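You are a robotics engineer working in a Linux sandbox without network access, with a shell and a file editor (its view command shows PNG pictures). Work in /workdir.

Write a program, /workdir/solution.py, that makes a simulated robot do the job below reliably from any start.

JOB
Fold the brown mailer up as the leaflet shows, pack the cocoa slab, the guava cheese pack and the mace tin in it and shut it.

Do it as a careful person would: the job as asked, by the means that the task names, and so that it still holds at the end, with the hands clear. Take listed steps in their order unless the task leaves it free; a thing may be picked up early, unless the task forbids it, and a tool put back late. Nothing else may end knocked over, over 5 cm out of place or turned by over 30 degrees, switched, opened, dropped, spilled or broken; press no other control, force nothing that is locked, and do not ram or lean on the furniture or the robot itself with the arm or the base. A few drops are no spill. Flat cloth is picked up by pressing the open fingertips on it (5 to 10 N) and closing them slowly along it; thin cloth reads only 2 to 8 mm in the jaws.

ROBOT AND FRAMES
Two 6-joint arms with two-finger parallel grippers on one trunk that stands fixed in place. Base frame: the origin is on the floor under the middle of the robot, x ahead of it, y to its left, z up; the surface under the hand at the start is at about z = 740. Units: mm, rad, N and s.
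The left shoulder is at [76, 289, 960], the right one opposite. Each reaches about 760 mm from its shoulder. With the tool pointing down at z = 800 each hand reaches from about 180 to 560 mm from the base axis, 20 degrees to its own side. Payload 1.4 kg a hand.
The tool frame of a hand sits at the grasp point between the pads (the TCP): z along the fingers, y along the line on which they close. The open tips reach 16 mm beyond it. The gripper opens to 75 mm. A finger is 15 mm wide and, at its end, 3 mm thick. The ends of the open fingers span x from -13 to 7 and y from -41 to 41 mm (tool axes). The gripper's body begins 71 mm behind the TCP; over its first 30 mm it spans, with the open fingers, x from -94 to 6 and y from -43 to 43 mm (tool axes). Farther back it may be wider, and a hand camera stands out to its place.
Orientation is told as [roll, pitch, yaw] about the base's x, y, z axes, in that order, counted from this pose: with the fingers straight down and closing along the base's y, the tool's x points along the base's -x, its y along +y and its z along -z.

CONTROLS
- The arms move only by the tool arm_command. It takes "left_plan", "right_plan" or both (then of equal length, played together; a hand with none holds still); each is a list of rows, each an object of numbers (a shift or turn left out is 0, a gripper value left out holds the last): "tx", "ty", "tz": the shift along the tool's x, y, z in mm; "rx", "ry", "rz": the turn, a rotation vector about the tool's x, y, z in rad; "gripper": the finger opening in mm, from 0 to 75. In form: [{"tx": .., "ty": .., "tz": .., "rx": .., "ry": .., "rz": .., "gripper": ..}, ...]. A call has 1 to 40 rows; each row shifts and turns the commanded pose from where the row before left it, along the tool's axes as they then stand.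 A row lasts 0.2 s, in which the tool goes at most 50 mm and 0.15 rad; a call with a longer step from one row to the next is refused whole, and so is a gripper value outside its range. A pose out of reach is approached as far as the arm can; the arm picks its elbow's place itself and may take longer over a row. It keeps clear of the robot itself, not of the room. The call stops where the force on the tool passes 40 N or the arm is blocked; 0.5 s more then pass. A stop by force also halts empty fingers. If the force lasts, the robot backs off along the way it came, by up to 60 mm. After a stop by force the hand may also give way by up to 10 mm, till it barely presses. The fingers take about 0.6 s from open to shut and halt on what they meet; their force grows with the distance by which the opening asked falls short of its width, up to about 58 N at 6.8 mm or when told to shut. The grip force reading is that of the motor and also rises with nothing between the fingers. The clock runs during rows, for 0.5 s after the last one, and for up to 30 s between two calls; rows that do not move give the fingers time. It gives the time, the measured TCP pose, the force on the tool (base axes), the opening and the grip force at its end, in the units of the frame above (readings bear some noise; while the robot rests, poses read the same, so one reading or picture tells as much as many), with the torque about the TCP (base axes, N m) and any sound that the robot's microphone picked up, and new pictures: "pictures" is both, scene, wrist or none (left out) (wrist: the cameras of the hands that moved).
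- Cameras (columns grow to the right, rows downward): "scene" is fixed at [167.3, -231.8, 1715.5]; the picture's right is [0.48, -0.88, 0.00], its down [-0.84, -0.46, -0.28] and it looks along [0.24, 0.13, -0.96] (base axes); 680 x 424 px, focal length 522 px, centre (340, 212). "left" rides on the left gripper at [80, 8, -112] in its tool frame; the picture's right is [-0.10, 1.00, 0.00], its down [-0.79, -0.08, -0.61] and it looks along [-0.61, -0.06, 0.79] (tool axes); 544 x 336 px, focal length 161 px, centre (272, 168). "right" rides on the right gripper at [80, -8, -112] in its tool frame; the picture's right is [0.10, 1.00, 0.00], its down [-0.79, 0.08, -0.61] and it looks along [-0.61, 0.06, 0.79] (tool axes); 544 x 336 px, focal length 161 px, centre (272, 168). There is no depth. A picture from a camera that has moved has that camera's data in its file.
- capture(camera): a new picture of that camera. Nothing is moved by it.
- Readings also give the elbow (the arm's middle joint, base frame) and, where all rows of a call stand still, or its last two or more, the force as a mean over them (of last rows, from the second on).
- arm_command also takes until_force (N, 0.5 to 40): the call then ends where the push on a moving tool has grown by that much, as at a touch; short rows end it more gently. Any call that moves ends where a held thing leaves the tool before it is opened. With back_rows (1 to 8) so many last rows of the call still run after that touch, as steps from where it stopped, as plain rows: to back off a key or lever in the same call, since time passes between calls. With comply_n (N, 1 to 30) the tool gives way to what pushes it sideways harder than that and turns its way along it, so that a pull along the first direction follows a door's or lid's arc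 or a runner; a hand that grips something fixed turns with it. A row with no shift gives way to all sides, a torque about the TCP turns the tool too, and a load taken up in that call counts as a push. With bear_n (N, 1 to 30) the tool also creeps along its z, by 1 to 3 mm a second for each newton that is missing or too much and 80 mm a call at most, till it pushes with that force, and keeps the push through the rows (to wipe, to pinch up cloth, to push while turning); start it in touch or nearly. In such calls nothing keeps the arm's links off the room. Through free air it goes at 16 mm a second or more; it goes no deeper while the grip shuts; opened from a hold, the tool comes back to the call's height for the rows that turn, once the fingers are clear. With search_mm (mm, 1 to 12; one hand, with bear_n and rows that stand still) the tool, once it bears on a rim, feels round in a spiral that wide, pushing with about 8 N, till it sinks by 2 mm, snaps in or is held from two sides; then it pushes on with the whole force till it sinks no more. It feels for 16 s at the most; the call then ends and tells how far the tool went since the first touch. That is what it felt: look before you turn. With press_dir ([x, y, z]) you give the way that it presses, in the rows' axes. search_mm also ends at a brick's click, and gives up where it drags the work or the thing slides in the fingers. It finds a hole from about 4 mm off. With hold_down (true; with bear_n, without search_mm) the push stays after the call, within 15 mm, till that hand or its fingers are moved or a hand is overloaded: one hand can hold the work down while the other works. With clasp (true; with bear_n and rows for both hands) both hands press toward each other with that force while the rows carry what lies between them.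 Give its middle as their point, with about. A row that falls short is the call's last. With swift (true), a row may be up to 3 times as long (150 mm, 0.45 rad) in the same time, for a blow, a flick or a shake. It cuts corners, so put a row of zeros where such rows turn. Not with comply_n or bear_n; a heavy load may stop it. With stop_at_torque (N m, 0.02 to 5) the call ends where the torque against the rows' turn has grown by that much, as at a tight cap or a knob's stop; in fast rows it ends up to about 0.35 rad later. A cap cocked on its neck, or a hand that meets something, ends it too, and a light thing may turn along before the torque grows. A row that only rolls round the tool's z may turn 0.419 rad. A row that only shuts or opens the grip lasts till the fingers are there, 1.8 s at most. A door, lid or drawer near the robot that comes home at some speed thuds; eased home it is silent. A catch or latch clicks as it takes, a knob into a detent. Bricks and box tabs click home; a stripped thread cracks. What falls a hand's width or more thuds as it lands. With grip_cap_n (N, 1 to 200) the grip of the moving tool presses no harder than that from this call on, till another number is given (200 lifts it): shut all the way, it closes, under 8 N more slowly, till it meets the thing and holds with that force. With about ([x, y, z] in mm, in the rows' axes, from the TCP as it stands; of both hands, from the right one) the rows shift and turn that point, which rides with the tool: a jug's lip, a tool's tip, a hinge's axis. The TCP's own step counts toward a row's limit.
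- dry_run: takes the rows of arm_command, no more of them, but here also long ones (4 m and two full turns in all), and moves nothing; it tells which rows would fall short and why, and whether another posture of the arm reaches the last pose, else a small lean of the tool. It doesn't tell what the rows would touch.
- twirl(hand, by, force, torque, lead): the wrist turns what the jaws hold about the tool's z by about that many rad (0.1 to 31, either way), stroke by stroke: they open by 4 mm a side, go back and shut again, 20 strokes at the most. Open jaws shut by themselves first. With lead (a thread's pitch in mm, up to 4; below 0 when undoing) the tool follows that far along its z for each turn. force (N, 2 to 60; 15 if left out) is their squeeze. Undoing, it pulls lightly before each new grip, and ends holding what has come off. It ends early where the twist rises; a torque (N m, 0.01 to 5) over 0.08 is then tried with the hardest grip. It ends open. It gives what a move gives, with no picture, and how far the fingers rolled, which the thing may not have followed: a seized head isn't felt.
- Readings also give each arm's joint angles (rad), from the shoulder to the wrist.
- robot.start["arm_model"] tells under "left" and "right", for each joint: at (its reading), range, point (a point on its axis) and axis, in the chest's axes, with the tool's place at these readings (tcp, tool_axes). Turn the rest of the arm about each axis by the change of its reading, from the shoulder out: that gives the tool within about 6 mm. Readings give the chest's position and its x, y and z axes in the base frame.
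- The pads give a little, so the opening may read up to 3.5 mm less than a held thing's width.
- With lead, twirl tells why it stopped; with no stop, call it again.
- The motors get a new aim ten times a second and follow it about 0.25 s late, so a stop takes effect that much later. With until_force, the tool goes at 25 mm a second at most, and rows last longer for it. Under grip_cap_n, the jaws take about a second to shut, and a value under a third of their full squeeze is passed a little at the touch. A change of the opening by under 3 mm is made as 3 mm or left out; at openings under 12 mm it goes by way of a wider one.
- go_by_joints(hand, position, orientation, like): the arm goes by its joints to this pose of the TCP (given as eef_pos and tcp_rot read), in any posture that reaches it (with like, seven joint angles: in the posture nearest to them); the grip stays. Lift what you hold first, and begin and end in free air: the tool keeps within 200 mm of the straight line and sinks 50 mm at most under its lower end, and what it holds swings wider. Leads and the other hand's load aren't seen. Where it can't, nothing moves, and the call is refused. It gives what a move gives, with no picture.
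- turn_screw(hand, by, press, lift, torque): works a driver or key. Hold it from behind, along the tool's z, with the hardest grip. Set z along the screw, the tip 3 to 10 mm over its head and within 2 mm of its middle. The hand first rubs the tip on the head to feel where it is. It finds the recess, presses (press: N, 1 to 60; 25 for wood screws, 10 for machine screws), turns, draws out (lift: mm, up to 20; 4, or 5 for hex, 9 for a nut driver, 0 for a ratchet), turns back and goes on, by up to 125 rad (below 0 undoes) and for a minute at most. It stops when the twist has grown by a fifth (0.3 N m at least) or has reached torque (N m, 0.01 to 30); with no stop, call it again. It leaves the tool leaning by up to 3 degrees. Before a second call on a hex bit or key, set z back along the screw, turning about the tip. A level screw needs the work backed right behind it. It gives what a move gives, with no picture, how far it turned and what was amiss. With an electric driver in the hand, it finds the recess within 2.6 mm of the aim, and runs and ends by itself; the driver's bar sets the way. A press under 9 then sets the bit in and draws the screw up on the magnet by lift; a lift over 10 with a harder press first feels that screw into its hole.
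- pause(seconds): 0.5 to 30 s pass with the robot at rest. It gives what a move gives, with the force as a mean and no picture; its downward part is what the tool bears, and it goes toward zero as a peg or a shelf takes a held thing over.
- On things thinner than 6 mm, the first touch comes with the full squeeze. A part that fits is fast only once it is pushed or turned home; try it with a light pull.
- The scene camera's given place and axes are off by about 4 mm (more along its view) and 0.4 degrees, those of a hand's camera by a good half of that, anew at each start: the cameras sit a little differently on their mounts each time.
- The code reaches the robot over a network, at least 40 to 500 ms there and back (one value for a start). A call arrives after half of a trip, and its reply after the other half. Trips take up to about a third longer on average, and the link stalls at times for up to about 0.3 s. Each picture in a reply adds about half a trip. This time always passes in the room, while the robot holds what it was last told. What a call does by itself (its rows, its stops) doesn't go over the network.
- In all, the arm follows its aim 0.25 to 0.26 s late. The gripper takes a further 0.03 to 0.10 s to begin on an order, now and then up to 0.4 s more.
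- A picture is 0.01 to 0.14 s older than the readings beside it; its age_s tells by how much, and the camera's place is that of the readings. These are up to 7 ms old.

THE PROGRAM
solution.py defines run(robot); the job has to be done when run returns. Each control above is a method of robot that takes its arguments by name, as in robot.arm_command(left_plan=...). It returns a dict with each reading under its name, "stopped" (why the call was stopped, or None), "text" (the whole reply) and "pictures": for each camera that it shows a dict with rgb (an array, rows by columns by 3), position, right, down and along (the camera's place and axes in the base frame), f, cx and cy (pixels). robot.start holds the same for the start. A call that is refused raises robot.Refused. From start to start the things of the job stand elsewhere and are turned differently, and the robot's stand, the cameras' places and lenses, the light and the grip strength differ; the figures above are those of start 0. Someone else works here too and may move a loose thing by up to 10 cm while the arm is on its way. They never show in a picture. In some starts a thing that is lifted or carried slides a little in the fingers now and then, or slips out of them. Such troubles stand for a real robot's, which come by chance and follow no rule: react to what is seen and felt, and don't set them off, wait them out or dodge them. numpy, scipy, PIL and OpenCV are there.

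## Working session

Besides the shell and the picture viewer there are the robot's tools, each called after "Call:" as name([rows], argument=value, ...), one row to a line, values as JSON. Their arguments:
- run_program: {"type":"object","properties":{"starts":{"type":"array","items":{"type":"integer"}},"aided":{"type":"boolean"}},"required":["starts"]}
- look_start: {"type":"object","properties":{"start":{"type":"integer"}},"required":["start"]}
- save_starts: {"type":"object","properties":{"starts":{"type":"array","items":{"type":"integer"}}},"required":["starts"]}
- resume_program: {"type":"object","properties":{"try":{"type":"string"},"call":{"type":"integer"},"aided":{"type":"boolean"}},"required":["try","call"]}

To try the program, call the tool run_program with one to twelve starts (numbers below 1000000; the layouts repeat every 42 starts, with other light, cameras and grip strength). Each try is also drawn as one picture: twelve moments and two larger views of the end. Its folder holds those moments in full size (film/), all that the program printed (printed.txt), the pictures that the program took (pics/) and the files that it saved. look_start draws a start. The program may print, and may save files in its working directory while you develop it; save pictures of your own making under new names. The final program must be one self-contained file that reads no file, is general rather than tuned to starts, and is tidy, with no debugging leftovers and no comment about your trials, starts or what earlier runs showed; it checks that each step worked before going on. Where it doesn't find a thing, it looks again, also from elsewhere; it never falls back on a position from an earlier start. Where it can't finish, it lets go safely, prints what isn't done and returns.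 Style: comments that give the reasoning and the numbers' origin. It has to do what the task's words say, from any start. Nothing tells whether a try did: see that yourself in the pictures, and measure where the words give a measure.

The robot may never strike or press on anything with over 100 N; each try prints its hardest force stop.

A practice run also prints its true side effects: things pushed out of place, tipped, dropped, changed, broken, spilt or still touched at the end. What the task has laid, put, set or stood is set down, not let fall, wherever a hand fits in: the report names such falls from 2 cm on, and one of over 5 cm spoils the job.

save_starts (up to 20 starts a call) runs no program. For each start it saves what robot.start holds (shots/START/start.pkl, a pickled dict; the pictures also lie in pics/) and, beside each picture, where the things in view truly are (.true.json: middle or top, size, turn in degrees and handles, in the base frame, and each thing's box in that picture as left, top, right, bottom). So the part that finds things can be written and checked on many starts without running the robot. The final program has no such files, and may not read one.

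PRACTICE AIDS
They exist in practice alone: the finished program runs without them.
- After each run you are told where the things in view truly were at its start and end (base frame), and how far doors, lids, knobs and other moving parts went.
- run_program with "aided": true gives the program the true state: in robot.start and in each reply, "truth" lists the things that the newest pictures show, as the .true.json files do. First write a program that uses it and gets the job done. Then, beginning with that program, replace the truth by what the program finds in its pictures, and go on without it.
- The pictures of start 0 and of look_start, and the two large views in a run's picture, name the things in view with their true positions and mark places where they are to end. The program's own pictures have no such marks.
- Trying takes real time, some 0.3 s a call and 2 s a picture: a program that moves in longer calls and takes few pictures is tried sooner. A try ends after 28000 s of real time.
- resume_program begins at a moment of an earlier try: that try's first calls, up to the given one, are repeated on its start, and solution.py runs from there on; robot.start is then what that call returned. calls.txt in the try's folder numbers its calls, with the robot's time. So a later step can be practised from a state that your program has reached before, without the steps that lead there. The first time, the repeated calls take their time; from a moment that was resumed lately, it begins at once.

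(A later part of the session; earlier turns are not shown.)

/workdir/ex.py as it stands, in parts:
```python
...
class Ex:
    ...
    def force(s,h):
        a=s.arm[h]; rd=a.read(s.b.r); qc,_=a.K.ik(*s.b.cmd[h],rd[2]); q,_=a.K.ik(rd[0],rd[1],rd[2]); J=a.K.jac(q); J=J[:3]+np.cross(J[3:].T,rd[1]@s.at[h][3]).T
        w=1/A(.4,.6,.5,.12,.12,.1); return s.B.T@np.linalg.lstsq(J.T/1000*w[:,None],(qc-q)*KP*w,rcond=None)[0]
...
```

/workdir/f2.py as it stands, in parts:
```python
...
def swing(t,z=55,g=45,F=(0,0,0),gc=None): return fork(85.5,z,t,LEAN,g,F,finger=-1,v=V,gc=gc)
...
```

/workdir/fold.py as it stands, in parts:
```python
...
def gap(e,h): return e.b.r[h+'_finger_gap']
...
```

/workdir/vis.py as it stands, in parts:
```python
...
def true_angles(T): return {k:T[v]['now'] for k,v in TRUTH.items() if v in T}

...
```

Call:
resume_program(try="060_start34", call=99, aided=true)

```text
start 34: the program ran to its end; ended at 306 s after 20 calls; force stops 0; side effects: spice mailer front is still touched; spice mailer right side is still touched; spice mailer right inner is still touched; picture: runs/061_start34/film.png
truly, at the start (base frame, mm): brown mailer middle [341.0, 49.0, 741.0], turned -81.0 degrees; cocoa slab middle [543.0, 255.0, 748.0], turned -61.0 degrees; brown mailer inside top [345.0, 50.0, 743.0], turned -81.0 degrees; guava cheese pack middle [552.0, 411.0, 748.0], turned -31.0 degrees; mace tin middle [595.0, -233.0, 748.0], turned -163.0 degrees; brown mailer right wall top middle [365.0, -101.0, 741.0], turned to -0.0 degrees (shut 90.0, open 0.0); brown mailer right outer wall middle [359.0, -65.0, 741.0], turned to -0.0 degrees (shut 90.0, open 0.0); brown mailer right front ear middle [276.0, -65.0, 741.0], turned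 to -0.0 degrees (shut 90.0, open 0.0); brown mailer right inner wall middle [370.0, -135.0, 741.0], turned to -0.0 degrees (shut 90.0, open 0.0); brown mailer right back ear middle [439.0, -39.0, 741.0], turned to 0.0 degrees (shut 90.0, open 0.0); brown mailer front wall middle [259.0, 36.0, 741.0], turned to 0.0 degrees (shut 90.0, open 0.0); brown mailer left inner wall middle [313.0, 234.0, 741.0], turned to -0.0 degrees (shut 90.0, open 0.0); brown mailer left wall top middle [318.0, 199.0, 741.0], turned to -0.0 degrees (shut 90.0, open 0.0); brown mailer left outer wall middle [324.0, 164.0, 741.0], turned to -0.0 degrees (shut 90.0, open 0.0); brown mailer back wall middle [425.0, 62.0, 741.0], turned to -0.0 degrees (shut 90.0, open 0.0); brown mailer left front ear middle [244.0, 138.0, 741.0], turned to -0.0 degrees (shut 90.0, open 0.0)
truly, at the end (base frame, mm): brown mailer middle [383.0, 4.0, 742.0], turned -91.0 degrees; cocoa slab middle [543.0, 255.0, 748.0], turned -61.0 degrees; brown mailer inside top [387.0, 4.0, 743.0], turned -91.0 degrees; guava cheese pack middle [552.0, 411.0, 748.0], turned -31.0 degrees; mace tin middle [595.0, -233.0, 748.0], turned -163.0 degrees; brown mailer right inner wall middle [381.0, -60.0, 780.0], turned to 75.5 degrees (shut 90.0, open 0.0); brown mailer right outer wall middle [381.0, -81.0, 774.0], turned to 88.2 degrees (shut 90.0, open 0.0); brown mailer right wall top middle [381.0, -78.0, 807.0], turned to 77.2 degrees (shut 90.0, open 0.0); brown mailer right back ear middle [413.0, -77.0, 775.0], turned to 89.1 degrees (shut 90.0, open 0.0); brown mailer right front ear middle [352.0, -76.0, 772.0], turned to 89.3 degrees (shut 90.0, open 0.0); brown mailer left front ear middle [323.0, 105.0, 773.0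], turned to -29.2 degrees (shut 90.0, open 0.0); brown mailer front wall middle [331.0, 5.0, 774.0], turned to 90.4 degrees (shut 90.0, open 0.0); brown mailer back wall middle [438.0, 2.0, 774.0], turned to 83.6 degrees (shut 90.0, open 0.0); brown mailer right lid wing middle [443.0, -94.0, 856.0], turned to 1.4 degrees (shut 90.0, open 0.0); brown mailer left outer wall middle [385.0, 120.0, 742.0], turned to 0.7 degrees (shut 90.0, open 0.0); brown mailer lid middle [446.0, 2.0, 856.0], turned to 1.2 degrees (shut 90.0, open 0.0)
truly, parts that move: brown mailer right wall top turns from 90 (shut) to 0 (open) degrees: -0 at the start, -0 to 89.7 on the way, 77.2 at the end; brown mailer right outer wall turns from 90 (shut) to 0 (open) degrees: -0 at the start, -0 to 90.4 on the way, 88.2 at the end; brown mailer right front ear turns from 90 (shut) to 0 (open) degrees: -0 at the start, -29.2 to 138.6 on the way, 89.3 at the end; brown mailer right inner wall turns from 90 (shut) to 0 (open) degrees: -0 at the start, -0 to 91.9 on the way, 75.5 at the end; brown mailer right back ear turns from 90 (shut) to 0 (open) degrees: 0 at the start, -0.1 to 152.6 on the way, 89.1 at the end; brown mailer front wall turns from 90 (shut) to 0 (open) degrees: 0 at the start, 0 to 91.6 on the way, 90.4 at the end; brown mailer left inner wall turns from 90 (shut) to 0 (open) degrees: -0 at the start, -0 to 1.2 on the way, 1.2 at the end; brown mailer left wall top turns from 90 (shut) to 0 (open) degrees: -0 at the start, -0 to 4.2 on the way, 4.1 at the end
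HIT right wingR/body [ 51.8 107.9  63.7]
HIT right wingR/body [ 51.8 107.9  63.7]
tapB front=92 back=93 lid=2 fearR=83 bearR=91 wingR=1 fearL=-29 bearL=-1 topL=1 | [384, 1, 743] -90 1 r[48.7 47.5 83.3]F[-1.4 -2.2 -1.7]
rest front=90 back=84 lid=1 fearR=83 wingR=1 fearL=-29 bearL=-1 topL=1 wingL=1 | [384, 1, 742] -90 
    align [-0.8  1.7  1.1] [ 0.8  0.1 -0.6] 156
tilted front=90 back=83 lid=1 fearR=83 fearL=-29 bearL=-1 outerL=3 topL=4 wingL=1 | [383, 4, 763] -91 10
down front=90 back=83 fearR=83 bearR=91 outerR=12 topR=6 innerR=6 fearL=-29 bearL=-1 outerL=1 wingL=1 | [383, 4, 742] -91 
lift 60 [58.3, 7.4, 6.4, 87.4, 91.2, 1.4] 90.7 82.7 [382.0, 3.0, 742.0] -92.0 25.8 0.0 [134.1  10.7  93.8] [-2.7  0.4 -1.5] [] 
lift 94 [90.4, 6.9, 5.9, 90.0, 91.2, 1.4] 90.4 82.7 [382.0, 3.0, 741.0] -92.0 43.5 0.1 [ 76.3   7.4 106.3] [-4.5  2.3 -2.7] [] 
turn145 [90.4, 37.9, 13.0, 90.0, 91.2, 1.4] 90.4 82.7 [382.0, 3.0, 741.0] -92.0 43.7 1.2 [53.3  5.  91.7] [-4.8  2.5 -4.7] [] 
t20 [90.4, 68.7, 12.3, 90.0, 91.2, 1.4] 90.4 82.7 [382.0, 3.0, 741.0] -91.0 43.5 0.1 [85.6  6.2 57.6] [-1.7  1.1 -4.8] [] 
t0 [90.4, 88.2, 17.6, 90.0, 90.9, 1.4] 90.4 82.8 [382.0, 3.0, 741.0] -91.0 43.5 0.0 [87.6  6.1 57.1] [-0.5  0.1 -3.3] [] 
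down [90.3, 89.7, 45.7, 89.8, 90.6, 1.4] 90.4 83.2 [382.0, 3.0, 741.0] -91.0 43.5 0.6 [84.4 12.9 31.1] [-0.9  0.4 -4.9] [] 
squeezed [89.3, 85.1, 80.9, 89.4, 89.4, 1.4] 90.4 83.6 [383.0, 4.0, 741.0] -91.0 18.6 15.3 [79.6 12.5 26. ] [ 0.6 -1.5 -0.9] [] 
harder [90.3, 77.0, 91.9, 89.8, 89.8, 1.4] 90.4 83.6 [383.0, 4.0, 741.0] -91.0 16.2 30.0 [80.5 12.9 26. ] [ 0.7 -1.9 -0.4] [] 
open [88.2, 77.2, 75.5, 89.3, 89.1, 1.4] 90.4 83.6 [383.0, 4.0, 742.0] -91.0 30.2 0.5 [84.9 12.2 28.5] [-0.4 -0.4 -1.9] []
```

```bash
cd /workdir && cat fold.py geo.py opt.py
```

```text
from ex import *
HN={1:'right',-1:'left'}
def ang(e,n): return true_angles(e.b.ever).get(n,0)
def gap(e,h): return e.b.r[h+'_finger_gap']
def park(e,*ss,**k):
    e.go(**{HN[s]:W((200*s,-10,140),ori((-.3*s,0,-1),(s,-.5,0)),g=None) for s in ss},v=200,**k)
def rock(e,h,P,out,cam,tilt,g0=75,F=15,cap=12,gmin=54,high=25,t0=2.5,lean=0):
    k=Rocker(e,h,out,cam,lean); k.land(P,high=high,F=F,g=g0,t=t0)
    k.go([k.w(t0,g0-2,F,0)]*4,grip_cap_n=cap); o=[gap(e,h)]; t=t0
    for t1 in(-10,-22,tilt):
        if gap(e,h)<gmin: break
        t=t1; k.go([k.w(t,gap(e,h),F)],w=.5); o.append(gap(e,h))
    e.st(f'rock {o}')
    if gap(e,h)>=gmin: e.b.keep(e.rb.pause(seconds=2),'')
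    g=gap(e,h); k.go([k.w(t*.5,g,F),k.w(t*.45,g,3,75),k.w(t*.45,g,0,75),k.w(t*.4,g,0,dz=10),k.w(t*.2,75,0,dz=high+15)],w=.6,pictures='wrist'); e.relocate()
    e.st('  rest')
def inner(e):
    for s in(1,-1):
        park(e,-s)
        for i in range(4):
            rock(e,HN[s],(150*s,-25,2.8),(s,0,0),(0,-1,0),-48)
            if ang(e,'inner'+'RL'[s<0])>10: break
HOLD=W((-138,0,2.8),ori((.7,0,-1),(0,-1,0)),g=0)
def front(e):
    park(e,1); e.go(left=[HOLD.but(d=(0,0,60))]*4,grip_cap_n=200,v=200); hold(e,'left',HOLD,22)
    for i in range(6):
        th=ang(e,'front'); d=np.clip(69-66*np.cos(th*D),3,32)
        rock(e,'right',(35,-51.5+d,2.8),(0,-1,0),(1,0,0),-32,gmin=54 if th<9 else 25,F=15,high=25 if th<9 else 15)
        if ang(e,'front')>45: break
def wait(e,t): e.b.keep(e.rb.pause(seconds=t),'')
def front_push(e,top=152):
    out=A(0,-1,0); H=A(24,-51.5,1.4)
    def at(a,r=None,F=0,g=75):
        d,n=arc(out,a); R,o=pad(out,np.interp(a,[0,45],[16,22]),(1,0,0),75)
        return W(H+d*(r or np.interp(a,[4,22,45,90,150],[62,57,52,52,54])),R@Ry(-22*D),A(*o)+A(6,0,0),n*F,g)
    e.go(right=[at(3,76).but(d=(0,0,40))],v=150,grip_cap_n=200); e.go(right=[at(3,76),at(4)],v=50)
    def sweep(a0,a1,F0=0,F1=0):
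        n=int(abs(a1-a0)/10)+2; e.go(right=[at(a,F=F) for a,F in zip(np.linspace(a0,a1,n),np.linspace(F0,F1,n))],v=60,pictures='wrist')
    sweep(4,45,0,3); e.st('45','right'); sweep(45,100,3,4.5); e.st('100','right'); sweep(100,135,4.5,6); e.st('135','right','left'); sweep(135,top,6,14); e.st('top','right','left')
    wait(e,25); e.st('held'); sweep(top,80,3,0); e.go(right=at(75).but(d=(0,-5,50)),pictures='wrist'); e.st('front done'); e.relocate()
def wing_rock(e):
    for i in range(3):
        rock(e,'right',(75,175,2.8),(1,0,0),(0,-1,0),-38,g0=70,F=15,cap=12,gmin=46,high=60 if i==0 else 25,lean=28)
        if ang(e,'wingR')>10: break
def back_rock(e):
    for i in range(4):
        rock(e,'right',(94,54,2.8),(0,1,0),(1,0,0),-35,g0=64,F=14,cap=10,high=70 if i==0 else 25)
        if ang(e,'back')>5: break

HF=W((-25,28,2.8),ori((.7,0,-1),(0,-1,0)),g=0)
HB=W((-25,-20,2.8),ori((.3,0,-1),(-1,0,0)),(6,0,16),g=0)
def unhold(e,h,w,high=60):
    p,R,F,off=e.at[h]; e.go(**{h:[w,w.but(d=(0,0,high))]},v=120)
def side(el,s=1,yaw=0): return ori((-s*np.cos(el*D),np.sin(yaw*D),-np.sin(el*D)),(0,-1,0))
def back_at(th,F=0):
    d,n=arc((0,1,0),th); r=np.interp(th,[30,50,95,120],[112,84,80,57]); u=np.interp(th,[30,45,90,120],[80,62,60,45])
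    return W(A(u,51.5,1.4)+d*r-n*np.interp(th,[30,90,150],[4,1.5,3]),side(np.interp(th,[30,80,115],[17,17,45])),(6,0,16),n*F,0)
def sweep(e,h,at,a0,a1,F0=0,F1=0,**k):
    n=int(abs(a1-a0)/10)+2; e.go(**{h:[at(a,F) for a,F in zip(np.linspace(a0,a1,n),np.linspace(F0,F1,n))]},v=60,**k)
FAR=W((-137,0,2.8),ori((.7,0,-1),(0,-1,0)),g=0)
def back_fold(e,top=150):
    w=W((145,165,3.5),side(35),(6,0,16),g=0)
    e.go(right=[w.but(p=(170,90,110)),w.but(d=(0,0,30))],v=150,grip_cap_n=200); align(e,'right'); e.go(right=[w,w.but(p=(95,165,3.5))],v=50,pictures='wrist'); e.st('under','right')
    sweep(e,'right',back_at,30,50,.5,1.5,pictures='wrist'); e.st('50','right'); sweep(e,'right',back_at,50,95,1.5,2.6,pictures='wrist'); e.st('95','right','left')
    wait(e,12); sweep(e,'right',back_at,95,48,2,0); unhold(e,'left',HB,80); e.b.cap('left'); e.st('rest'); e.relocate(); hold(e,'left',FAR,32,80)
    sweep(e,'right',back_at,50,100,0,2.6,pictures='wrist'); e.st('100','right'); sweep(e,'right',back_at,100,135,2.6,5,pictures='wrist'); e.st('135','right');  sweep(e,'right',back_at,135,top,5,13,pictures='both'); e.st('top','right','left')
    wait(e,20); e.st('held'); sweep(e,'right',back_at,top,85,4,0); e.go(right=[back_at(80),back_at(80).but(d=(100,0,20))],pictures='both'); e.st('back done'); e.relocate()
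def mirror(w,s):
    if s>0: return w
    M=np.diag([-1.,1,1]); Y=np.diag([1.,-1,1]); return W(M@w.p,M@w.R@Y,Y@w.off,M@w.F,w.g)
def inward(el,yaw=0): return ori((-np.cos(el*D),np.sin(yaw*D),-np.sin(el*D)),(1,0,0))
def aim(el,yaw,roll):
    el,yaw,roll=el*D,yaw*D,roll*D; return ori((-np.cos(el)*np.cos(yaw),np.cos(el)*np.sin(yaw),-np.sin(el)),(0,0,-1))@Rz(roll)
EARS={1:A((-20,40,0,80),(40,45,10,80),(70,40,20,80),(100,35,30,80),(125,32,45,80),(150,30,50,80)),
 -1:A((-20,50,30,110),(10,50,40,90),(40,45,40,80),(70,40,50,60),(100,35,50,40),(125,35,40,30),(150,40,20,20))}
def ear_at(t,ph,F=0,a=39,z=13):
    """t=-1 front, +1 back"""
    d=A(np.cos(ph*D),-t*np.sin(ph*D),0); n=A(-np.sin(ph*D),-t*np.cos(ph*D),0); p=A(79.8,53*t,z)+d*a-n*6
    return W(p,aim(*[np.interp(ph,EARS[t][:,0],EARS[t][:,k]) for k in(1,2,3)]),(0,0,16),n*F,0)
def ear(e,s,t,top=150):
    h=HN[s]; G=lambda x,**k: e.go(**{h:[mirror(w,s) for w in x]},**k); a0=-30 if t>0 else -45
    at=lambda a,F=0:mirror(ear_at(t,a,F),s)
    w=ear_at(t,a0); G([w.but(d=(50,0,45))],v=150,pictures='wrist'); align(e,h); G([w.but(d=(20,0,12)),w],v=80)
    for a,b,F0,F1 in((a0,15,0,1),(15,50,1,1.8),(50,95,1.8,2.5),(95,top,2.5,3.5)):
        sweep(e,h,at,a,b,F0,F1,pictures='wrist'); e.st(f'ear{t} {b}',h)
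    wait(e,15); sweep(e,h,at,top,70,2,0); G([ear_at(t,70).but(d=(60,0,45))],v=120,pictures='both'); e.st('rest')
def fork(u,z,t,lean,g,F=(0,0,0),finger=1,v=-4,gc=None):
    """closing in the u-z plane; (u,z) = tip of the upper/inner finger (finger=1), of the outer one (-1) or the middle (0)"""
    R=ori((-np.sin(t*D),0,-np.cos(t*D)),(0,-1,0)); sg=np.sign(R[:,1]@A(-np.cos(t*D),0,np.sin(t*D)))
    return W((u,v,z),R@Ry(-lean*D),(6,sg*finger*g/2,16),F,g if gc is None else gc)
GAP=19; LEAN=42
def vec(a): return A(np.cos(a*D),0,np.sin(a*D))
def lift_at(a,F=0):
    r=np.interp(a,[2,20,50,94],[104,106,84,78]); p=A(83.3,0,1.4)+r*vec(a)
    return fork(p[0],p[2],np.interp(a,[2,30,94],[52,55,45]),np.interp(a,[5,50],[0,LEAN]),np.interp(a,[32,68],[0,32]),vec(a+np.interp(a,[20,94],[110,128]))*F)
def turn_at(b,F=0):
    """inner tip on a circle about the top hinge, b degrees from the outward horizontal"""
    p=A(83.3,0,66.4)+np.interp(b,[113,220],[14,19])*vec(b)
    return fork(p[0],p[2],np.interp(b,[170,220],[45,0]),LEAN,np.interp(b,[160,220],[32,GAP]),vec(b+np.interp(b,[113,220],[112,85]))*F)
def down_at(z,g,F=0,gc=None,t=0): return fork(85.5+(66-z)*np.tan(-t*D),z,t,LEAN,g,(0,0,-F),finger=-1,gc=gc)
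FLOOR=mirror(W((55,4,2.8),aim(46,-10,-33),g=0),-1)
def roll(e,s):
    h=HN[s]; M=lambda w:mirror(w,s); bias=np.zeros(3); G=lambda x,**k: e.go(**{h:[M(w.but(d=bias)) for w in x]},**k); c='RL'[s<0]
    def S(t):
        a=true_angles(e.b.ever); print(t,[a[k+c] for k in('outer','top','inner','fear','bear','wing')],a['back'],gap(e,h),e.b.r[h+'_gripper_force'],e.tip(h),e.force(h),[l for l in e.b.r['text'].split('\n') if 'click' in l or 'sound' in l],e.b.r['stopped'] or '')
    def fix(w,d): bias[:]+=d*(d@(w.p-e.tip(h)*A(s,1,1)))
    w=lift_at(2); G([w.but(d=(55,0,50))],v=150,pictures='wrist',grip_cap_n=200); align(e,h); G([w.but(d=(50,0,3)),w],v=60)
    for a,b,F0,F1 in((2,68,0,1.5),(68,94,1.5,2)):
        n=14; G([lift_at(x,F) for x,F in zip(np.linspace(a,b,n),np.linspace(F0,F1,n))],v=60,pictures='wrist'); S(f'lift {b}'); fix(lift_at(b),vec(b+30))
    G([turn_at(113,2.5)],pictures='wrist'); S('set'); fix(turn_at(113),vec(135))
    for a,b,F in((113,135,6),(135,160,7),(160,180,7),(180,200,6),(200,220,5)):
        G([turn_at(x,F) for x in np.linspace(a,b,4)],v=40,pictures='wrist'); S(f'turn {b}'); bias*=.5
    bias*=0
    G([down_at(42,GAP,3)]*2,v=30,pictures='wrist'); S('down42')
    G([down_at(28,GAP,2,t=-4)]*2,v=30,pictures='wrist'); S('down28')
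    G([down_at(28,g,1,0,t=-4) for g in(17,14,11,10,10,10,10,10,10)],v=30,pictures='wrist',grip_cap_n=20); S('squeezed')
def tap(e):
    out=A(0,-1,0); R=pad(out,22,(1,0,0),75)[0]@Ry(-22*D)
    def at(a,F=0): d,n=arc(out,a); return W(A(50,-51.5,1.4)+d*52-n*4,R,(6,0,16),n*F,0)
    e.go(right=[at(60).but(d=(30,0,50)),at(60)],v=120); sweep(e,'right',at,60,96,0,2,pictures='wrist'); e.st('tapF','right'); wait(e,2)
    e.go(right=[at(75),at(75).but(d=(60,0,50))],pictures='wrist'); e.st('rest')
    w=back_at(55); e.go(right=[W((180,40,100),side(30),g=0),w.but(d=(100,0,10)),w],v=120); sweep(e,'right',back_at,55,97,0,1.5,pictures='wrist'); e.st('tapB','right'); wait(e,2)
    e.go(right=[back_at(75),back_at(75).but(d=(110,0,10))],pictures='wrist'); e.st('rest')
def lid_pinch(th,wing,a=8,r=58,g=60,el=25):
    d,n=arc((0,1,0),th); o=A(np.cos(wing*D),0,0)+n*np.sin(wing*D)
    return W(A(72,51.5,1.4)+(65+r)*d+o*a,ori(-o*np.cos(el*D)-d*np.sin(el*D),-d),(0,0,16),g=g)
def flatten(e,th):
    w=lid_pinch(th,10); e.go(right=[w.but(d=(90,-10,30)),w],v=100,grip_cap_n=200)
    e.go(right=[lid_pinch(th,10,g=0)]*6,grip_cap_n=15,pictures='wrist'); e.st('pinched','right')
    e.go(right=[lid_pinch(88,10,g=0),lid_pinch(90,-35,g=0)],v=40,pictures='wrist'); e.st('twisted','right'); wait(e,5)
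    e.go(right=[lid_pinch(95,-5,g=0)]*2,v=40,pictures='wrist'); e.st('upright','right')
    w=lid_pinch(91,-5,g=40); e.go(right=[lid_pinch(93,-5,g=40)]*3+[w,w.but(d=(90,5,30))],v=100,pictures='both'); e.st('rest')
from ex import *
S_=A(0,15,35,50,58,63,72); XE=A(-6,-22,-42,-60,-78,-95,-95)
def hand_pts(gap,side):
    P=[];T=[]
    for s in np.r_[0:20:2.5,20:72.1:4]:
        xe=np.interp(s,S_,XE); th=np.interp(s,[0,35,70],[2.5,8,23])
        for x in np.linspace(xe,6,int((6-xe)/4)+2):
            for k in(-1,1):
                for y in(0,th/2,th): P.append((x,k*(gap/2+y),16-s)); T.append('tip' if s<12 else 'finger')
    for x in np.linspace(-94,6,21):
        for y in np.linspace(-43,43,18):
            for z in np.linspace(-101,-56,10):
                if x in(-94,6) or abs(y)==43 or z in(-101,-56): P.append((x,y,z)); T.append('body')
    for z in np.arange(-195,-100,5):
        for a in np.arange(0,360,12)*D: P.append((-44+33*np.cos(a),33*np.sin(a),z)); T.append('wrist')
    for x in np.arange(0,100,4):
        for a in np.arange(0,360,45)*D: r=7 if x<70 else 15; P.append((x,8*side+r*np.cos(a),-118+r*np.sin(a))); T.append('cam')
    return np.array(P),np.array(T)
_C={}
def cloud(w,gap,side):
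    k=(round(gap),side)
    if k not in _C: _C[k]=hand_pts(*k)
    P,T=_C[k]; return (P-w.off)@w.R.T+w.p,T
def poly_d(p,poly):
    a=np.array(poly,float); b=np.roll(a,-1,0); e=b-a; d=p[:,None]-a; t=np.clip((d*e).sum(-1)/(e*e).sum(-1),0,1)
    dist=np.linalg.norm(d-t[...,None]*e,axis=-1).min(1)
    with np.errstate(all='ignore'): c=((a[:,1]>p[:,None,1])!=(b[:,1]>p[:,None,1]))&(d[...,0]<e[:,0]*d[...,1]/e[:,1])
    return np.where(c.sum(1)%2==1,0,dist)
def clear(w,gap,side,ang,lim=8):
    P,T=cloud(w,gap,side); out=[]
    for n,(R,t) in frames(ang).items():
        Q=(P-t)@R; m=np.abs(Q[:,2])<lim+3
        if not m.any(): continue
        d=np.hypot(poly_d(Q[m,:2],PAN[n][3]),np.maximum(np.abs(Q[m,2])-1.4,0))
        for part in('tip','finger','body','wrist','cam'):
            k=T[m]==part
            if k.any() and d[k].min()<lim: out.append(f'{n}/{part}:{d[k].min():.0f}')
    k=T!='tip'
    if P[k,2].min()<lim: out.append(f'table/{T[k][P[k,2].argmin()]}:{P[k,2].min():.0f}')
    return out
ST=pickle.load(open('/workdir/shots/34/start.pkl','rb')); ARM={h:Arm(h,ST) for h in('left','right')}
B0=Rz(-90*D); C0=A(365,0,740)
def place(x,y,yaw): B0[:]=Rz(yaw*D); C0[:]=(x,y,740)
def check(tag,h,w,gap,ang,lim=8,c0=C0):
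    a=ARM[h]; R=B0@w.R; c,q,e,m=a.solve(c0+B0@w.p-R@w.off,R,B0@w.F,w.off,q0=a.K.at)
    HP=HAND@c[1].T+c[0]; x=HP[HP[:,2]<880,0]; x=x.min() if len(x) else 999
    print(tag,f'e={e:.0f} m={m:.2f} x={x:.0f}',' '.join(clear(w,gap,1 if h=='left' else -1,ang,lim)), '' if e<1 and m>.05 else q.round(2))
from geo import *
from scipy.optimize import minimize
GR={}
for n,v in PAN.items():
    p=np.array(v[3],float); lo=p.min(0)-40; sh=(p.max(0)+40-lo).astype(int)+1
    g=np.stack(np.meshgrid(np.arange(sh[0]),np.arange(sh[1]),indexing='ij'),-1).reshape(-1,2)+lo
    GR[n]=(lo,poly_d(g,p).reshape(sh))
def dists(P,ang,skip=(),sides={},M=None):
    d=P[:,2].copy(); who=np.full(len(P),-1)
    for k,(n,(R,t)) in enumerate(frames(ang).items()):
        if n in skip: continue
        Q=(P-t)@R; lo,G=GR[n]; ij=np.clip(np.rint(Q[:,:2]-lo).astype(int),0,np.array(G.shape)-1)
        e=np.hypot(G[ij[:,0],ij[:,1]],np.maximum(np.abs(Q[:,2])-1.4,0))
        if n in sides: e=np.where((G[ij[:,0],ij[:,1]]<2)&M,np.clip(Q[:,2]*sides[n]-1.4,-40,None),e)
        who[e<d]=k; d=np.minimum(d,e)
    return d,who
def score(h,w,gap,ang,c0=C0,skip=(),near=40,other=None,verbose=False,sides={}):
    side=1 if h=='left' else -1; P,T=cloud(w,gap,side); d,who=dists(P,ang,skip,sides,np.linalg.norm(P-w.p,axis=1)<100)
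    s=np.linalg.norm(P-w.p,axis=1); m=s>10; c=d[m]/np.minimum(1,s[m]/near); i=c.argmin()
    a=ARM[h]; R=B0@w.R; cm,q,e,mg=a.solve(c0+B0@w.p-R@w.off,R,B0@w.F,w.off,q0=a.K.at)
    HP=HAND@cm[1].T+cm[0]; ko=np.maximum(HP[:,0]-177,HP[:,2]-870).min()
    sc=dict(clear=c[i],joint=mg*100-e*3,keep=ko)
    if other is not None:
        from scipy.spatial import cKDTree
        sc['other']=cKDTree(other).query(P[::3])[0].min()/3
    if verbose: return {k:round(float(v)) for k,v in sc.items()},(NAMES+['table'])[who[m][i]],str(T[m][i])
    return min(sc.values())
def search(f,x0,sig,n=300,seed=0,rounds=5):
    rg=np.random.default_rng(seed); x=np.array(x0,float); sig=np.array(sig,float); best=(f(x),x)
    for r in range(rounds):
        X=x+rg.normal(size=(n,len(x)))*sig; S=np.array([f(y) for y in X]); o=np.argsort(-S)
        if S[o[0]]>best[0]: best=(S[o[0]],X[o[0]])
        x=best[1]; sig=sig*.55; n=max(60,n//2)
    return best

def cmdcloud(h,w,gap,c0=C0):
    a=ARM[h]; R=B0@w.R; cm,q,e,mg=a.solve(c0+B0@w.p-R@w.off,R,B0@w.F,w.off,q0=a.K.at)
    P=cloud(W(cm[0],cm[1],(0,0,0)),gap,1 if h=='left' else -1)[0]
    J=a.K.fk(a.K.ik(*cm,q)[0],True)[2]; fa=np.linspace(J[2],J[3],12)
    return np.r_[P,np.concatenate([fa+35*d for d in np.r_[np.eye(3),-np.eye(3)]])]
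def apart(wl,gl,wr,gr):
    from scipy.spatial import cKDTree
    return round(cKDTree(cmdcloud('left',wl,gl)).query(cmdcloud('right',wr,gr)[::2])[0].min()),round(cKDTree(cloud(wl,gl,1)[0]).query(cloud(wr,gr,-1)[0][::2])[0].min())
```

```bash
cd /workdir && cat lib.py arm.py vis.py
```

```text
import numpy as np, pickle, os
from scipy.spatial.transform import Rotation as Rot
R0=np.diag([-1.,1,-1]); D=np.pi/180
def rv(v): return Rot.from_rotvec(np.asarray(v,float)).as_matrix()
def lg(R): return Rot.from_matrix(R).as_rotvec()
def Rz(a): return rv([0,0,a])
def Rx(a): return rv([a,0,0])
def Ry(a): return rv([0,a,0])
def rpy(r): return Rot.from_euler('xyz',r).as_matrix()@R0
def torpy(R): return Rot.from_matrix(R@R0).as_euler('xyz')
def A(*a): return np.array(a,float)
class Kin:
    def __init__(s,m,chest=(0,0,960)):
        k=[0,1,3,4,5,6]
        s.at=np.array(m['at'])[k]; s.rng=np.array(m['range'])[k]; s.pt=np.array(m['point'])[k]+chest
        s.ax=np.array(m['axis'])[k]; s.ax/=np.linalg.norm(s.ax,axis=1)[:,None]
        s.p=np.array(m['tcp'])+chest; U,_,V=np.linalg.svd(np.array(m['tool_axes']).T); s.R=U@V
        s.K=[np.array([[0,-a[2],a[1]],[a[2],0,-a[0]],[-a[1],a[0],0]]) for a in s.ax]
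    def fk(s,q,full=False):
        R=np.eye(3); t=np.zeros(3); P=[];X=[]
        for i in range(6):
            P.append(R@s.pt[i]+t); X.append(R@s.ax[i])
            a=q[i]-s.at[i]; Q=np.eye(3)+np.sin(a)*s.K[i]+(1-np.cos(a))*s.K[i]@s.K[i]
            t=t+R@(s.pt[i]-Q@s.pt[i]); R=R@Q
        p=R@s.p+t
        return (p,R@s.R,np.array(P),np.array(X)) if full else (p,R@s.R)
    def jac(s,q):
        p,R,P,X=s.fk(q,True); return np.vstack([np.cross(X,p-P).T,X.T])
    def ik(s,p,R,q=None,n=40):
        q=np.array(s.at if q is None else q)
        for _ in range(n):
            p0,Rr,P,X=s.fk(q,True); e=np.r_[p-p0,200*lg(R@Rr.T)]
            if np.linalg.norm(e)<.05: break
            J=np.vstack([np.cross(X,p0-P).T,200*X.T])
            dq=np.linalg.solve(J.T@J+20*np.eye(6),J.T@e); dq*=min(1,.4/np.abs(dq).max())
            q=np.clip(q+dq,s.rng[:,0],s.rng[:,1])
        return q,np.linalg.norm(e)
class Bot:
    def __init__(s,robot,cmd=None):
        s.rb=robot; s.r=robot.start; s.log=[]; s.n=0; s.pics={}
        s.cmd=cmd or {h:s.pose(h) for h in('left','right')}
        s.f=open('log.txt','w'); s.keep(s.r,'start')
    def say(s,*a): print(*a,file=s.f); s.f.flush()
    def pose(s,h): return np.array(s.r[h+'_eef_pos']),rpy(s.r[h+'_tcp_rot'])
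    def keep(s,r,tag):
        if 'left_eef_pos' in r: s.r=r
        s.pics.update(r.get('pictures') or {})
        if 'truth' in r: s.truth={t['name'].replace('brown mailer ',''):t for t in r['truth']}; s.ever={**getattr(s,'ever',{}),**s.truth}
        d=dict(r); d['tag']=tag; d['cmd']={h:(v[0].copy(),v[1].copy()) for h,v in s.cmd.items()}; d['state']=s.r if 'left_eef_pos' not in r else None
        if d['state']: d['state']={k:v for k,v in d['state'].items() if k!='pictures'}
        with open('log.pkl','ab') as f: pickle.dump(d,f)
        s.n+=1
    def move(s,left=None,right=None,v=120,w=.6,tag='',**kw):
        """left/right: lists of (p,R[,grip]) waypoints of equal length"""
        W={h:x for h,x in(('left',left),('right',right)) if x is not None}
        W={h:(x if isinstance(x,list) else [x]) for h,x in W.items()}
        cur=dict(s.cmd); rows={h:[] for h in W}; poses={h:[] for h in W}
        for k in range(len(next(iter(W.values())))):
            n=1
            for h in W:
                p,R=W[h][k][:2]
                n=max(n,int(np.ceil(np.linalg.norm(p-cur[h][0])/(v*.2)-1e-6)),int(np.ceil(np.linalg.norm(lg(cur[h][1].T@R))/(w*.2)-1e-6)))
            for h in W:
                p,R=W[h][k][:2]; p0,Ra=cur[h]; r=lg(Ra.T@R)/n; d=(p-p0)/n
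                for i in range(n):
                    t=Ra.T@d; row=dict(zip(('tx','ty','tz','rx','ry','rz'),map(float,np.r_[t,r])))
                    if len(W[h][k])>2 and W[h][k][2] is not None and i==0: row['gripper']=float(W[h][k][2])
                    Ra=Ra@rv(r); rows[h].append(row); poses[h].append((p0+d*(i+1),Ra))
                cur[h]=(np.array(p,float),R)
        N=len(next(iter(rows.values()))); pics=kw.pop('pictures',None)
        for i in range(0,N,40):
            k=dict(kw)
            if pics and i+40>=N: k['pictures']=pics
            r=s.rb.arm_command(**{h+'_plan':rows[h][i:i+40] for h in W},**k)
            for h in W: s.cmd[h]=poses[h][min(i+40,N)-1]
            s.keep(r,tag)
            s.say(f"#{s.n-1} t={r['time_s']} {tag}",*[f"{h[0]}: p={r[h+'_eef_pos']} e={np.round(s.cmd[h][0]-r[h+'_eef_pos'],1).tolist()} F={r[h+'_force']} g={r[h+'_finger_gap']}" for h in W],r['stopped'] or '',{k:v for k,v in r.items() if 'sound' in k or 'short' in k} or '')
            for h in W:
                if r['stopped'] or any(k.startswith(h+' hand') for k in r): s.cmd[h]=s.pose(h); print('RESYNC',tag,h,r['stopped'],[(k,v) for k,v in r.items() if k.startswith(h+' hand')])
            if r['stopped']: s.cmd={h:s.pose(h) for h in s.cmd}; break
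        return r
    def cap(s,c,tag=''):
        r=s.rb.capture(camera=c); s.keep(r,tag); return r['pictures'][c]
    def angles(s): return ' '.join(f"{''.join(w[0] for w in n.split()) if ' ' in n else n}={t['now']:.0f}" for n,t in sorted(s.truth.items()) if 'now' in t)
def load(d):
    L=[]
    with open(d+'/log.pkl','rb') as f:
        while True:
            try: L.append(pickle.load(f))
            except EOFError: return L
from vis import *
from scipy.optimize import least_squares
KP=A(80,80,80,12,12,12)
PRIOR=np.r_[.02,.015,.02,.05,.04,.04, 12,5,5, 2,2,2.5, .005,.005,.005, .003,.003]
class Arm:
    def __init__(s,h,start):
        s.h=h; s.s=1 if h=='left' else -1; s.K=Kin(start['arm_model'][h]); s.x=np.zeros(17)
        c=Cam.of(start['pictures'][h]); s.cam0=c; s.mR=rpy(start[h+'_tcp_rot']).T@c.R; s.mp=A(80,8*s.s,-112)
        s.q=s.K.at.copy(); s.trim=np.zeros(3)
    def read(s,r): return np.array(r[s.h+'_eef_pos']),rpy(r[s.h+'_tcp_rot']),np.array(r[s.h+'_joint angles'])[[0,1,3,4,5,6]]
    def dq(s,q,x=None):
        x=s.x if x is None else x
        p,R,P,X=s.K.fk(q,True); c=p+R@A(-44,0,-110); d=x[:6].copy()
        for i in(3,4): d[i]+=(.007+x[12+i])*X[i]@np.cross((c-P[i])/1000,A(0,0,-10))
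        return d
    def true(s,rd,x=None):
        x=s.x if x is None else x; p,R,q=rd
        p0,Ra=s.K.fk(q); p1,Rb=s.K.fk(q+s.dq(q,x)); dR=Rb@Ra.T
        return p1+dR@(p-p0)+x[6:9]+s.trim,dR@R
    def cam(s,rd,x=None):
        x=s.x if x is None else x; p,R=s.true(rd,x)
        return s.cam0.moved(p+R@(s.mp+x[9:12]),R@s.mR@rv(x[12:15]))
    def tool_of(s,cam):
        R=cam.R@(s.mR@rv(s.x[12:15])).T; return cam.p-R@(s.mp+s.x[9:12]),R
    def solve(s,p,R,F=None,off=(0,0,16),q0=None):
        """command that puts the true tool at (p,R), pushing with F at tool point off"""
        if F is not None: F=np.asarray(F,float); p=p+.55*(F-R[:,2]*(F@R[:,2]))
        q,e=s.K.ik(p-s.x[6:9]-s.trim,R,s.q if q0 is None else q0)
        qc=q-s.dq(q)
        if F is not None:
            F=np.asarray(F,float); qc=qc+s.K.jac(q).T@np.r_[F,np.cross(R@A(*off),F)]/1000/KP
        m=min((qc-s.K.rng[:,0]).min(),(s.K.rng[:,1]-qc).min(),qc[2]-.12)
        return s.K.fk(qc),q,e,m
    def tips(s,rgb,gap):
        c=s.cam0.moved(s.mp,s.mR); out=[]
        for y in([-1,1] if gap>20 else [0]):
            P=A(6,y*(gap/2+1.7),16); a=apex(rgb,c.px(P))
            if a is not None: out.append((P,a))
        return out
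    def calibrate(s,views,tips):
        """views: (reading, measured camera, information matrix)"""
        Ws=[]
        for rd,c,H in views:
            t=c.R@s.mR.T@(A(0,0,-20)-s.mp); G=np.eye(6); G[:3,3:]=-.01*np.cross(np.eye(3),t)
            C=G@np.linalg.inv(H/10)@G.T+np.diag(A(.8,.8,.7,.35,.35,.3)**2); Ws.append(np.linalg.inv(np.linalg.cholesky(C)))
        t0=s.mR.T@(A(0,0,-20)-s.mp)
        def res(x):
            r=[x/PRIOR]
            for (rd,c,H),W in zip(views,Ws):
                m=s.cam(rd,x); r.append(W@np.r_[c.p+c.R@t0-m.p-m.R@t0,100*lg(c.R@m.R.T)])
            c=s.cam0.moved(s.mp+x[9:12],s.mR@rv(x[12:15]))
            for P,a in tips: r.append((c.px(P)-a)/(.15*np.sqrt(len(tips))))
            return np.concatenate(r)
        f=least_squares(res,s.x,loss='soft_l1',f_scale=2,x_scale=PRIOR,max_nfev=15); s.x=f.x; return f
import numpy as np, cv2
from lib import *
TH=2.8; TABLE=740.
def mir(p): return [(-u,v) for u,v in p][::-1]
def sym(p): return p+mir(p)
EAR=[(79.8,55),(127.7,55.5),(127.7,99.5),(100,114),(79.8,114.5)]
# name: parent, hinge point, axis, polygon (counter-clockwise)
PAN={'base':(None,(0,0),(1,0),sym([(83.3,-51.5),(83.3,51.5)])),
 'front':('base',(0,-51.5),(-1,0),sym([(0.01,-106.5),(7.5,-109.5),(11,-117.5),(79.8,-117.5),(79.8,-51.5)])),
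 'back':('base',(0,51.5),(1,0),sym([(79.8,51.5),(79.8,116.5)])),
 'lid':('back',(0,116.5),(1,0),sym([(72,116.5),(72,216)])),
 'flap':('lid',(0,216),(1,0),sym([(68.5,216),(68.5,256),(63.5,268),(53,274.7)]))}
for s,n in((1,'R'),(-1,'L')):
    f=(lambda p:p) if s>0 else mir
    PAN['fear'+n]=('front',(79.8*s,0),(0,-s),f([(u,-v) for u,v in EAR][::-1]))
    PAN['bear'+n]=('back',(79.8*s,0),(0,-s),f(EAR))
    PAN['outer'+n]=('base',(83.3*s,0),(0,-s),f([(83.3,-53),(148.3,-53),(148.3,53),(83.3,53)]))
    PAN['top'+n]=('outer'+n,(148.3*s,0),(0,-s),f([(148.3,-49),(155,-49),(155,49),(148.3,49)]))
    PAN['inner'+n]=('top'+n,(155*s,0),(0,-s),f([(155,-49),(219,-45),(219,45),(155,49)]))
    PAN['wing'+n]=('lid',(72*s,0),(0,-s),f([(72,118),(90,124),(105,134),(118,147),(128,160),(128,190.3),(72,207.5)]))
NAMES=list(PAN)
TRUTH={'front':'front wall','back':'back wall','lid':'lid','flap':'tuck flap'}
for n,w in(('R','right'),('L','left')):
    TRUTH.update({'fear'+n:w+' front ear','bear'+n:w+' back ear','outer'+n:w+' outer wall','top'+n:w+' wall top','inner'+n:w+' inner wall','wing'+n:w+' lid wing'})
def frames(ang):
    """flat (u,v,w) -> mailer frame (z=0 table); w=0 is the card's middle"""
    T={}
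    for n,(par,h,ax,_) in PAN.items():
        if par is None: T[n]=(np.eye(3),A(0,0,TH/2)); continue
        Q=rv(A(*ax,0)*ang.get(n,0)*D); h=A(*h,0); R,t=T[par]
        T[n]=(R@Q,t+R@(h-Q@h))
    return T
def inside(p):
    return any(cv2.pointPolygonTest(np.array(v[3],'f4'),(float(p[0]),float(p[1])),False)>=0 for v in PAN.values())
def outline(step=5):
    P=[];N=[];I=[]
    for k,(n,v) in enumerate(PAN.items()):
        poly=np.array(v[3],float)
        for a,b in zip(poly,np.roll(poly,-1,0)):
            L=np.linalg.norm(b-a)
            if L<9: continue
            d=(b-a)/L; nn=A(d[1],-d[0]); m=int(L//step)
            for t in np.linspace(3,L-3,m):
                p=a+d*t
                if not any(inside(p+nn*e) for e in(1,4,7)): P.append(p);N.append(nn);I.append(k)
    return np.c_[P,np.zeros(len(P))],np.c_[N,np.zeros(len(P))],np.array(I)
OP,ON,OI=outline()
class Cam:
    def __init__(s,p,R,f,cx,cy): s.p,s.R,s.f,s.c=p,R,f,A(cx-.5,cy-.5)
    @staticmethod
    def of(pic):
        U,_,V=np.linalg.svd(np.array([pic['right'],pic['down'],pic['along']]).T)
        return Cam(np.array(pic['position']),U@V,pic['f'],pic['cx'],pic['cy'])
    def moved(s,p,R): return Cam(p,R,s.f,*(s.c+.5))
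    def px(s,P):
        W=(P-s.p)@s.R; return W[...,:2]/np.maximum(W[...,2:],1e-3)*s.f+s.c
    def ray(s,x):
        x=np.asarray(x,float); return np.concatenate([(x-s.c)/s.f,np.ones(x.shape[:-1]+(1,))],-1)@s.R.T
    def onz(s,x,z):
        d=s.ray(x); return s.p+d*((z-s.p[2])/d[...,2:])
def feat(rgb):
    L=np.log(rgb.astype('f4')+10)
    return cv2.GaussianBlur(.5*(L[...,1]+L[...,2]),(0,0),.6)+2*cv2.GaussianBlur(L[...,1]-L[...,0],(0,0),.8)
def samp(F,x): return cv2.remap(F,x[...,0].astype('f4'),x[...,1].astype('f4'),cv2.INTER_LINEAR,borderMode=cv2.BORDER_CONSTANT,borderValue=float('nan'))
def darkmask(rgb):
    g=rgb.max(-1); d=(g<.42*np.percentile(g,70)).astype('u1')
    d=cv2.morphologyEx(d,cv2.MORPH_OPEN,np.ones((4,4)))
    return cv2.dilate(d,np.ones((5,5)))>0
def find_edges(F,cam,Rb,tb,rad,ang={}):
    T=frames(ang); Rs=np.array([Rb@T[n][0] for n in NAMES])[OI]; ts=np.array([Rb@T[n][1]+tb for n in NAMES])[OI]
    P=np.einsum('nij,nj->ni',Rs,OP)+ts; N=np.einsum('nij,nj->ni',Rs,ON); Z=Rs[:,:,2]
    sees=((cam.p-P)*N).sum(1)>0
    P=P+(np.where(sees,-TH/2,TH/2)*np.sign(((cam.p-P)*Z).sum(1)))[:,None]*Z
    x=cam.px(P); Tn=np.cross(Z,N); t=cam.px(P+Tn)-x; t/=np.linalg.norm(t,axis=1)[:,None]+1e-9
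    n=np.c_[t[:,1],-t[:,0]]; n*=np.sign(((cam.px(P+N)-x)*n).sum(1))[:,None]
    w=3; o=np.arange(-rad-w,rad+w+.1,.5)
    V=np.mean([samp(F,x[:,None]+o[None,:,None]*n[:,None]+k*t[:,None]) for k in(-1,0,1)],0)
    k=np.r_[-np.ones(2*w),0,np.ones(2*w)]*np.exp(-np.abs(np.arange(-2*w,2*w+1))/4); k/=k[k>0].sum()
    G=np.lib.stride_tricks.sliding_window_view(V,len(k),1)@k; oo=o[2*w:-2*w]
    G=np.nan_to_num(G,nan=-1); j=np.argmax(np.minimum(G,1.)*np.exp(-.25*(oo/rad)**2)+.01*G,1); i=np.arange(len(j))
    ok=(j>0)&(j<len(oo)-1); j=np.clip(j,1,len(oo)-2); a,b,c=G[i,j-1],G[i,j],G[i,j+1]
    ok&=(b>.1)&(a>0)&(c>0)&((P-cam.p)@cam.R[:,2]>30)
    d=oo[j]+.5*np.clip(.5*(a-c)/np.minimum(a-2*b+c,-1e-6),-1,1)
    return (P-tb)@Rb,x+d[:,None]*n,n,ok
def fit_cam(rgb,cam,Rb,tb,rads=(20,14,10,6,4,3,2),ang={}):
    F=feat(rgb); F[darkmask(rgb)]=np.nan; z=np.zeros(6); c0=cam
    mk=lambda z: c0.moved(c0.p+z[:3],rv(z[3:]*.01)@c0.R); pri=1/A(15,15,15,8,8,8)
    for rad in rads:
        P,x,n,ok=find_edges(F,mk(z),Rb,tb,rad,ang); P,x,n=P[ok],x[ok],n[ok]; Pw=P@Rb.T+tb
        res=lambda z:((mk(z).px(Pw)-x)*n).sum(1)
        for it in range(6):
            r=res(z); J=np.stack([(res(z+e*.01)-r)/.01 for e in np.eye(6)],1); s=max(.6,rad*.5*.75**it)
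            w=1/(1+(r/s)**2)**2/s**2
            H=J.T@(J*w[:,None])+np.diag(pri**2); z=z-np.linalg.solve(H,J.T@(w*r)+pri**2*z)
    r=res(z); g=abs(r)<1.5
    return mk(z),dict(P=P[g],x=x[g],n=n[g],r=r[g],H=H,z=z)
def draw(rgb,cam,Rb,tb,ang={},sc=2,col=(0,255,255)):
    im=cv2.resize(rgb,None,fx=sc,fy=sc,interpolation=cv2.INTER_CUBIC); T=frames(ang)
    for n,v in PAN.items():
        p=np.array(v[3],float); p=np.concatenate([np.linspace(a,b,6) for a,b in zip(p,np.roll(p,-1,0))])
        P=(np.c_[p,np.full(len(p),TH/2)]@T[n][0].T+T[n][1])@Rb.T+tb
        ok=(P-cam.p)@cam.R[:,2]>15; x=((cam.px(P)+.5)*sc-.5)*8
        for k in range(len(p)-1):
            if ok[k] and ok[k+1]: cv2.line(im,tuple(x[k].astype(int)),tuple(x[k+1].astype(int)),col,1,cv2.LINE_AA,3)
    return im
def true_pose(truth):
    """planar pose of the mailer from the rounded truth entries"""
    T={t['name'].replace('brown mailer ',''):t for t in truth} if isinstance(truth,list) else truth
    m=T['brown mailer']; return m['centre'][0],m['centre'][1],m['yaw']*D
def true_angles(T): return {k:T[v]['now'] for k,v in TRUTH.items() if v in T}

def apex(rgb,x,r=11):
    x0,y0=np.round(x).astype(int)-r; g=rgb[y0:y0+2*r+1,x0:x0+2*r+1].astype('f4').mean(-1)
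    g=cv2.resize(g,None,fx=4,fy=4,interpolation=cv2.INTER_CUBIC); bg=np.median(g[:20]); fg=np.percentile(g[-20:],10)
    if fg>.55*bg: return None
    n,lab=cv2.connectedComponents((g<(bg+fg)/2).astype('u1')); k=np.bincount(lab[-1],minlength=2)[1:].argmax()+1
    ys,xs=np.nonzero(lab==k)
    if len(ys)<50 or ys.min()<4: return None
    top=ys<ys.min()+8
    if np.ptp(xs[top])>32: return None
    return (A(xs[top].mean(),ys.min())+.5)/4-.5+[x0,y0]
```

```bash
cd /workdir
tail -3 runs/061_start34/calls.txt | cut -c1-150; tail -4 runs/060_start34/printed.txt | cut -c1-200
cat > solution.py <<'E'
import sys; sys.path.insert(0,'/workdir')
from f2 import *
def run(robot):
    e=Ex(robot,34); h='right'; c='R'; G=lambda x,**k: e.go(right=x,**k)
    def S(t):
        a=true_angles(e.b.ever); print(t,[a[k+c] for k in('outer','top','inner','fear','bear')],a['front'],a['back'],gap(e,h),e.b.r[h+'_gripper_force'],e.tip(h),e.force(h),[l for l in e.b.r['text'].split('\n') if 'click' in l or 'sound' in l],e.b.r['stopped'] or '')
    G([swing(0,30,40,gc=40)]*2+[swing(0,16,40,(0,0,-1.5),40)]*2,v=40,pictures='wrist'); S('low')
    G([swing(0,16,g,(0,0,0),0) for g in(36,30,24,18,13,10,10,10,10,10,10)],v=60,pictures='wrist',grip_cap_n=20); S('20')
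    for cap in(30,42,55):
        G([swing(0,16,10,(0,0,0),0)]*5,pictures='wrist',grip_cap_n=cap); S(cap)
    G([swing(0,16,g,gc=22) for g in(15,20,22,22)],v=60,pictures='wrist'); S('open')
    G([swing(0,12,22,(0,0,-F),22) for F in(3,10,10)],v=60,pictures='wrist'); S('press')
    G([swing(0,30,22,gc=30)]*2,v=60,pictures='wrist'); S('up')
E
```

```text
117 302.6 s arm_command
118 304.1 s arm_command
119 305.7 s arm_command
down [90.2, 75.2, 62.7, 89.8, 93.1, 0.2] 89.7 63.8 [385.0, 3.0, 741.0] -90.0 43.7 0.5 [84.5 11.  29.8] [-0.8  1.  -5. ] [] 
squeezed [89.6, 70.2, 105.0, 89.5, 89.8, 0.2] 89.7 63.8 [385.0, 3.0, 741.0] -90.0 12.2 14.3 [83.4 11.1 23.7] [ 0.2 -1.6 -0.3] [] 
harder [90.0, 69.2, 110.8, 89.5, 89.6, 0.2] 89.7 63.9 [385.0, 3.0, 741.0] -90.0 8.6 34.8 [84.8 10.8 24.1] [-0.1 -1.3 -0.9] [] 
open [88.1, 62.3, 92.4, 89.3, 88.5, 0.2] 89.7 64.0 [385.0, 3.0, 741.0] -90.0 29.8 0.7 [85.2 10.8 27.2] [-0.4 -0.1 -1.9] [] 
```

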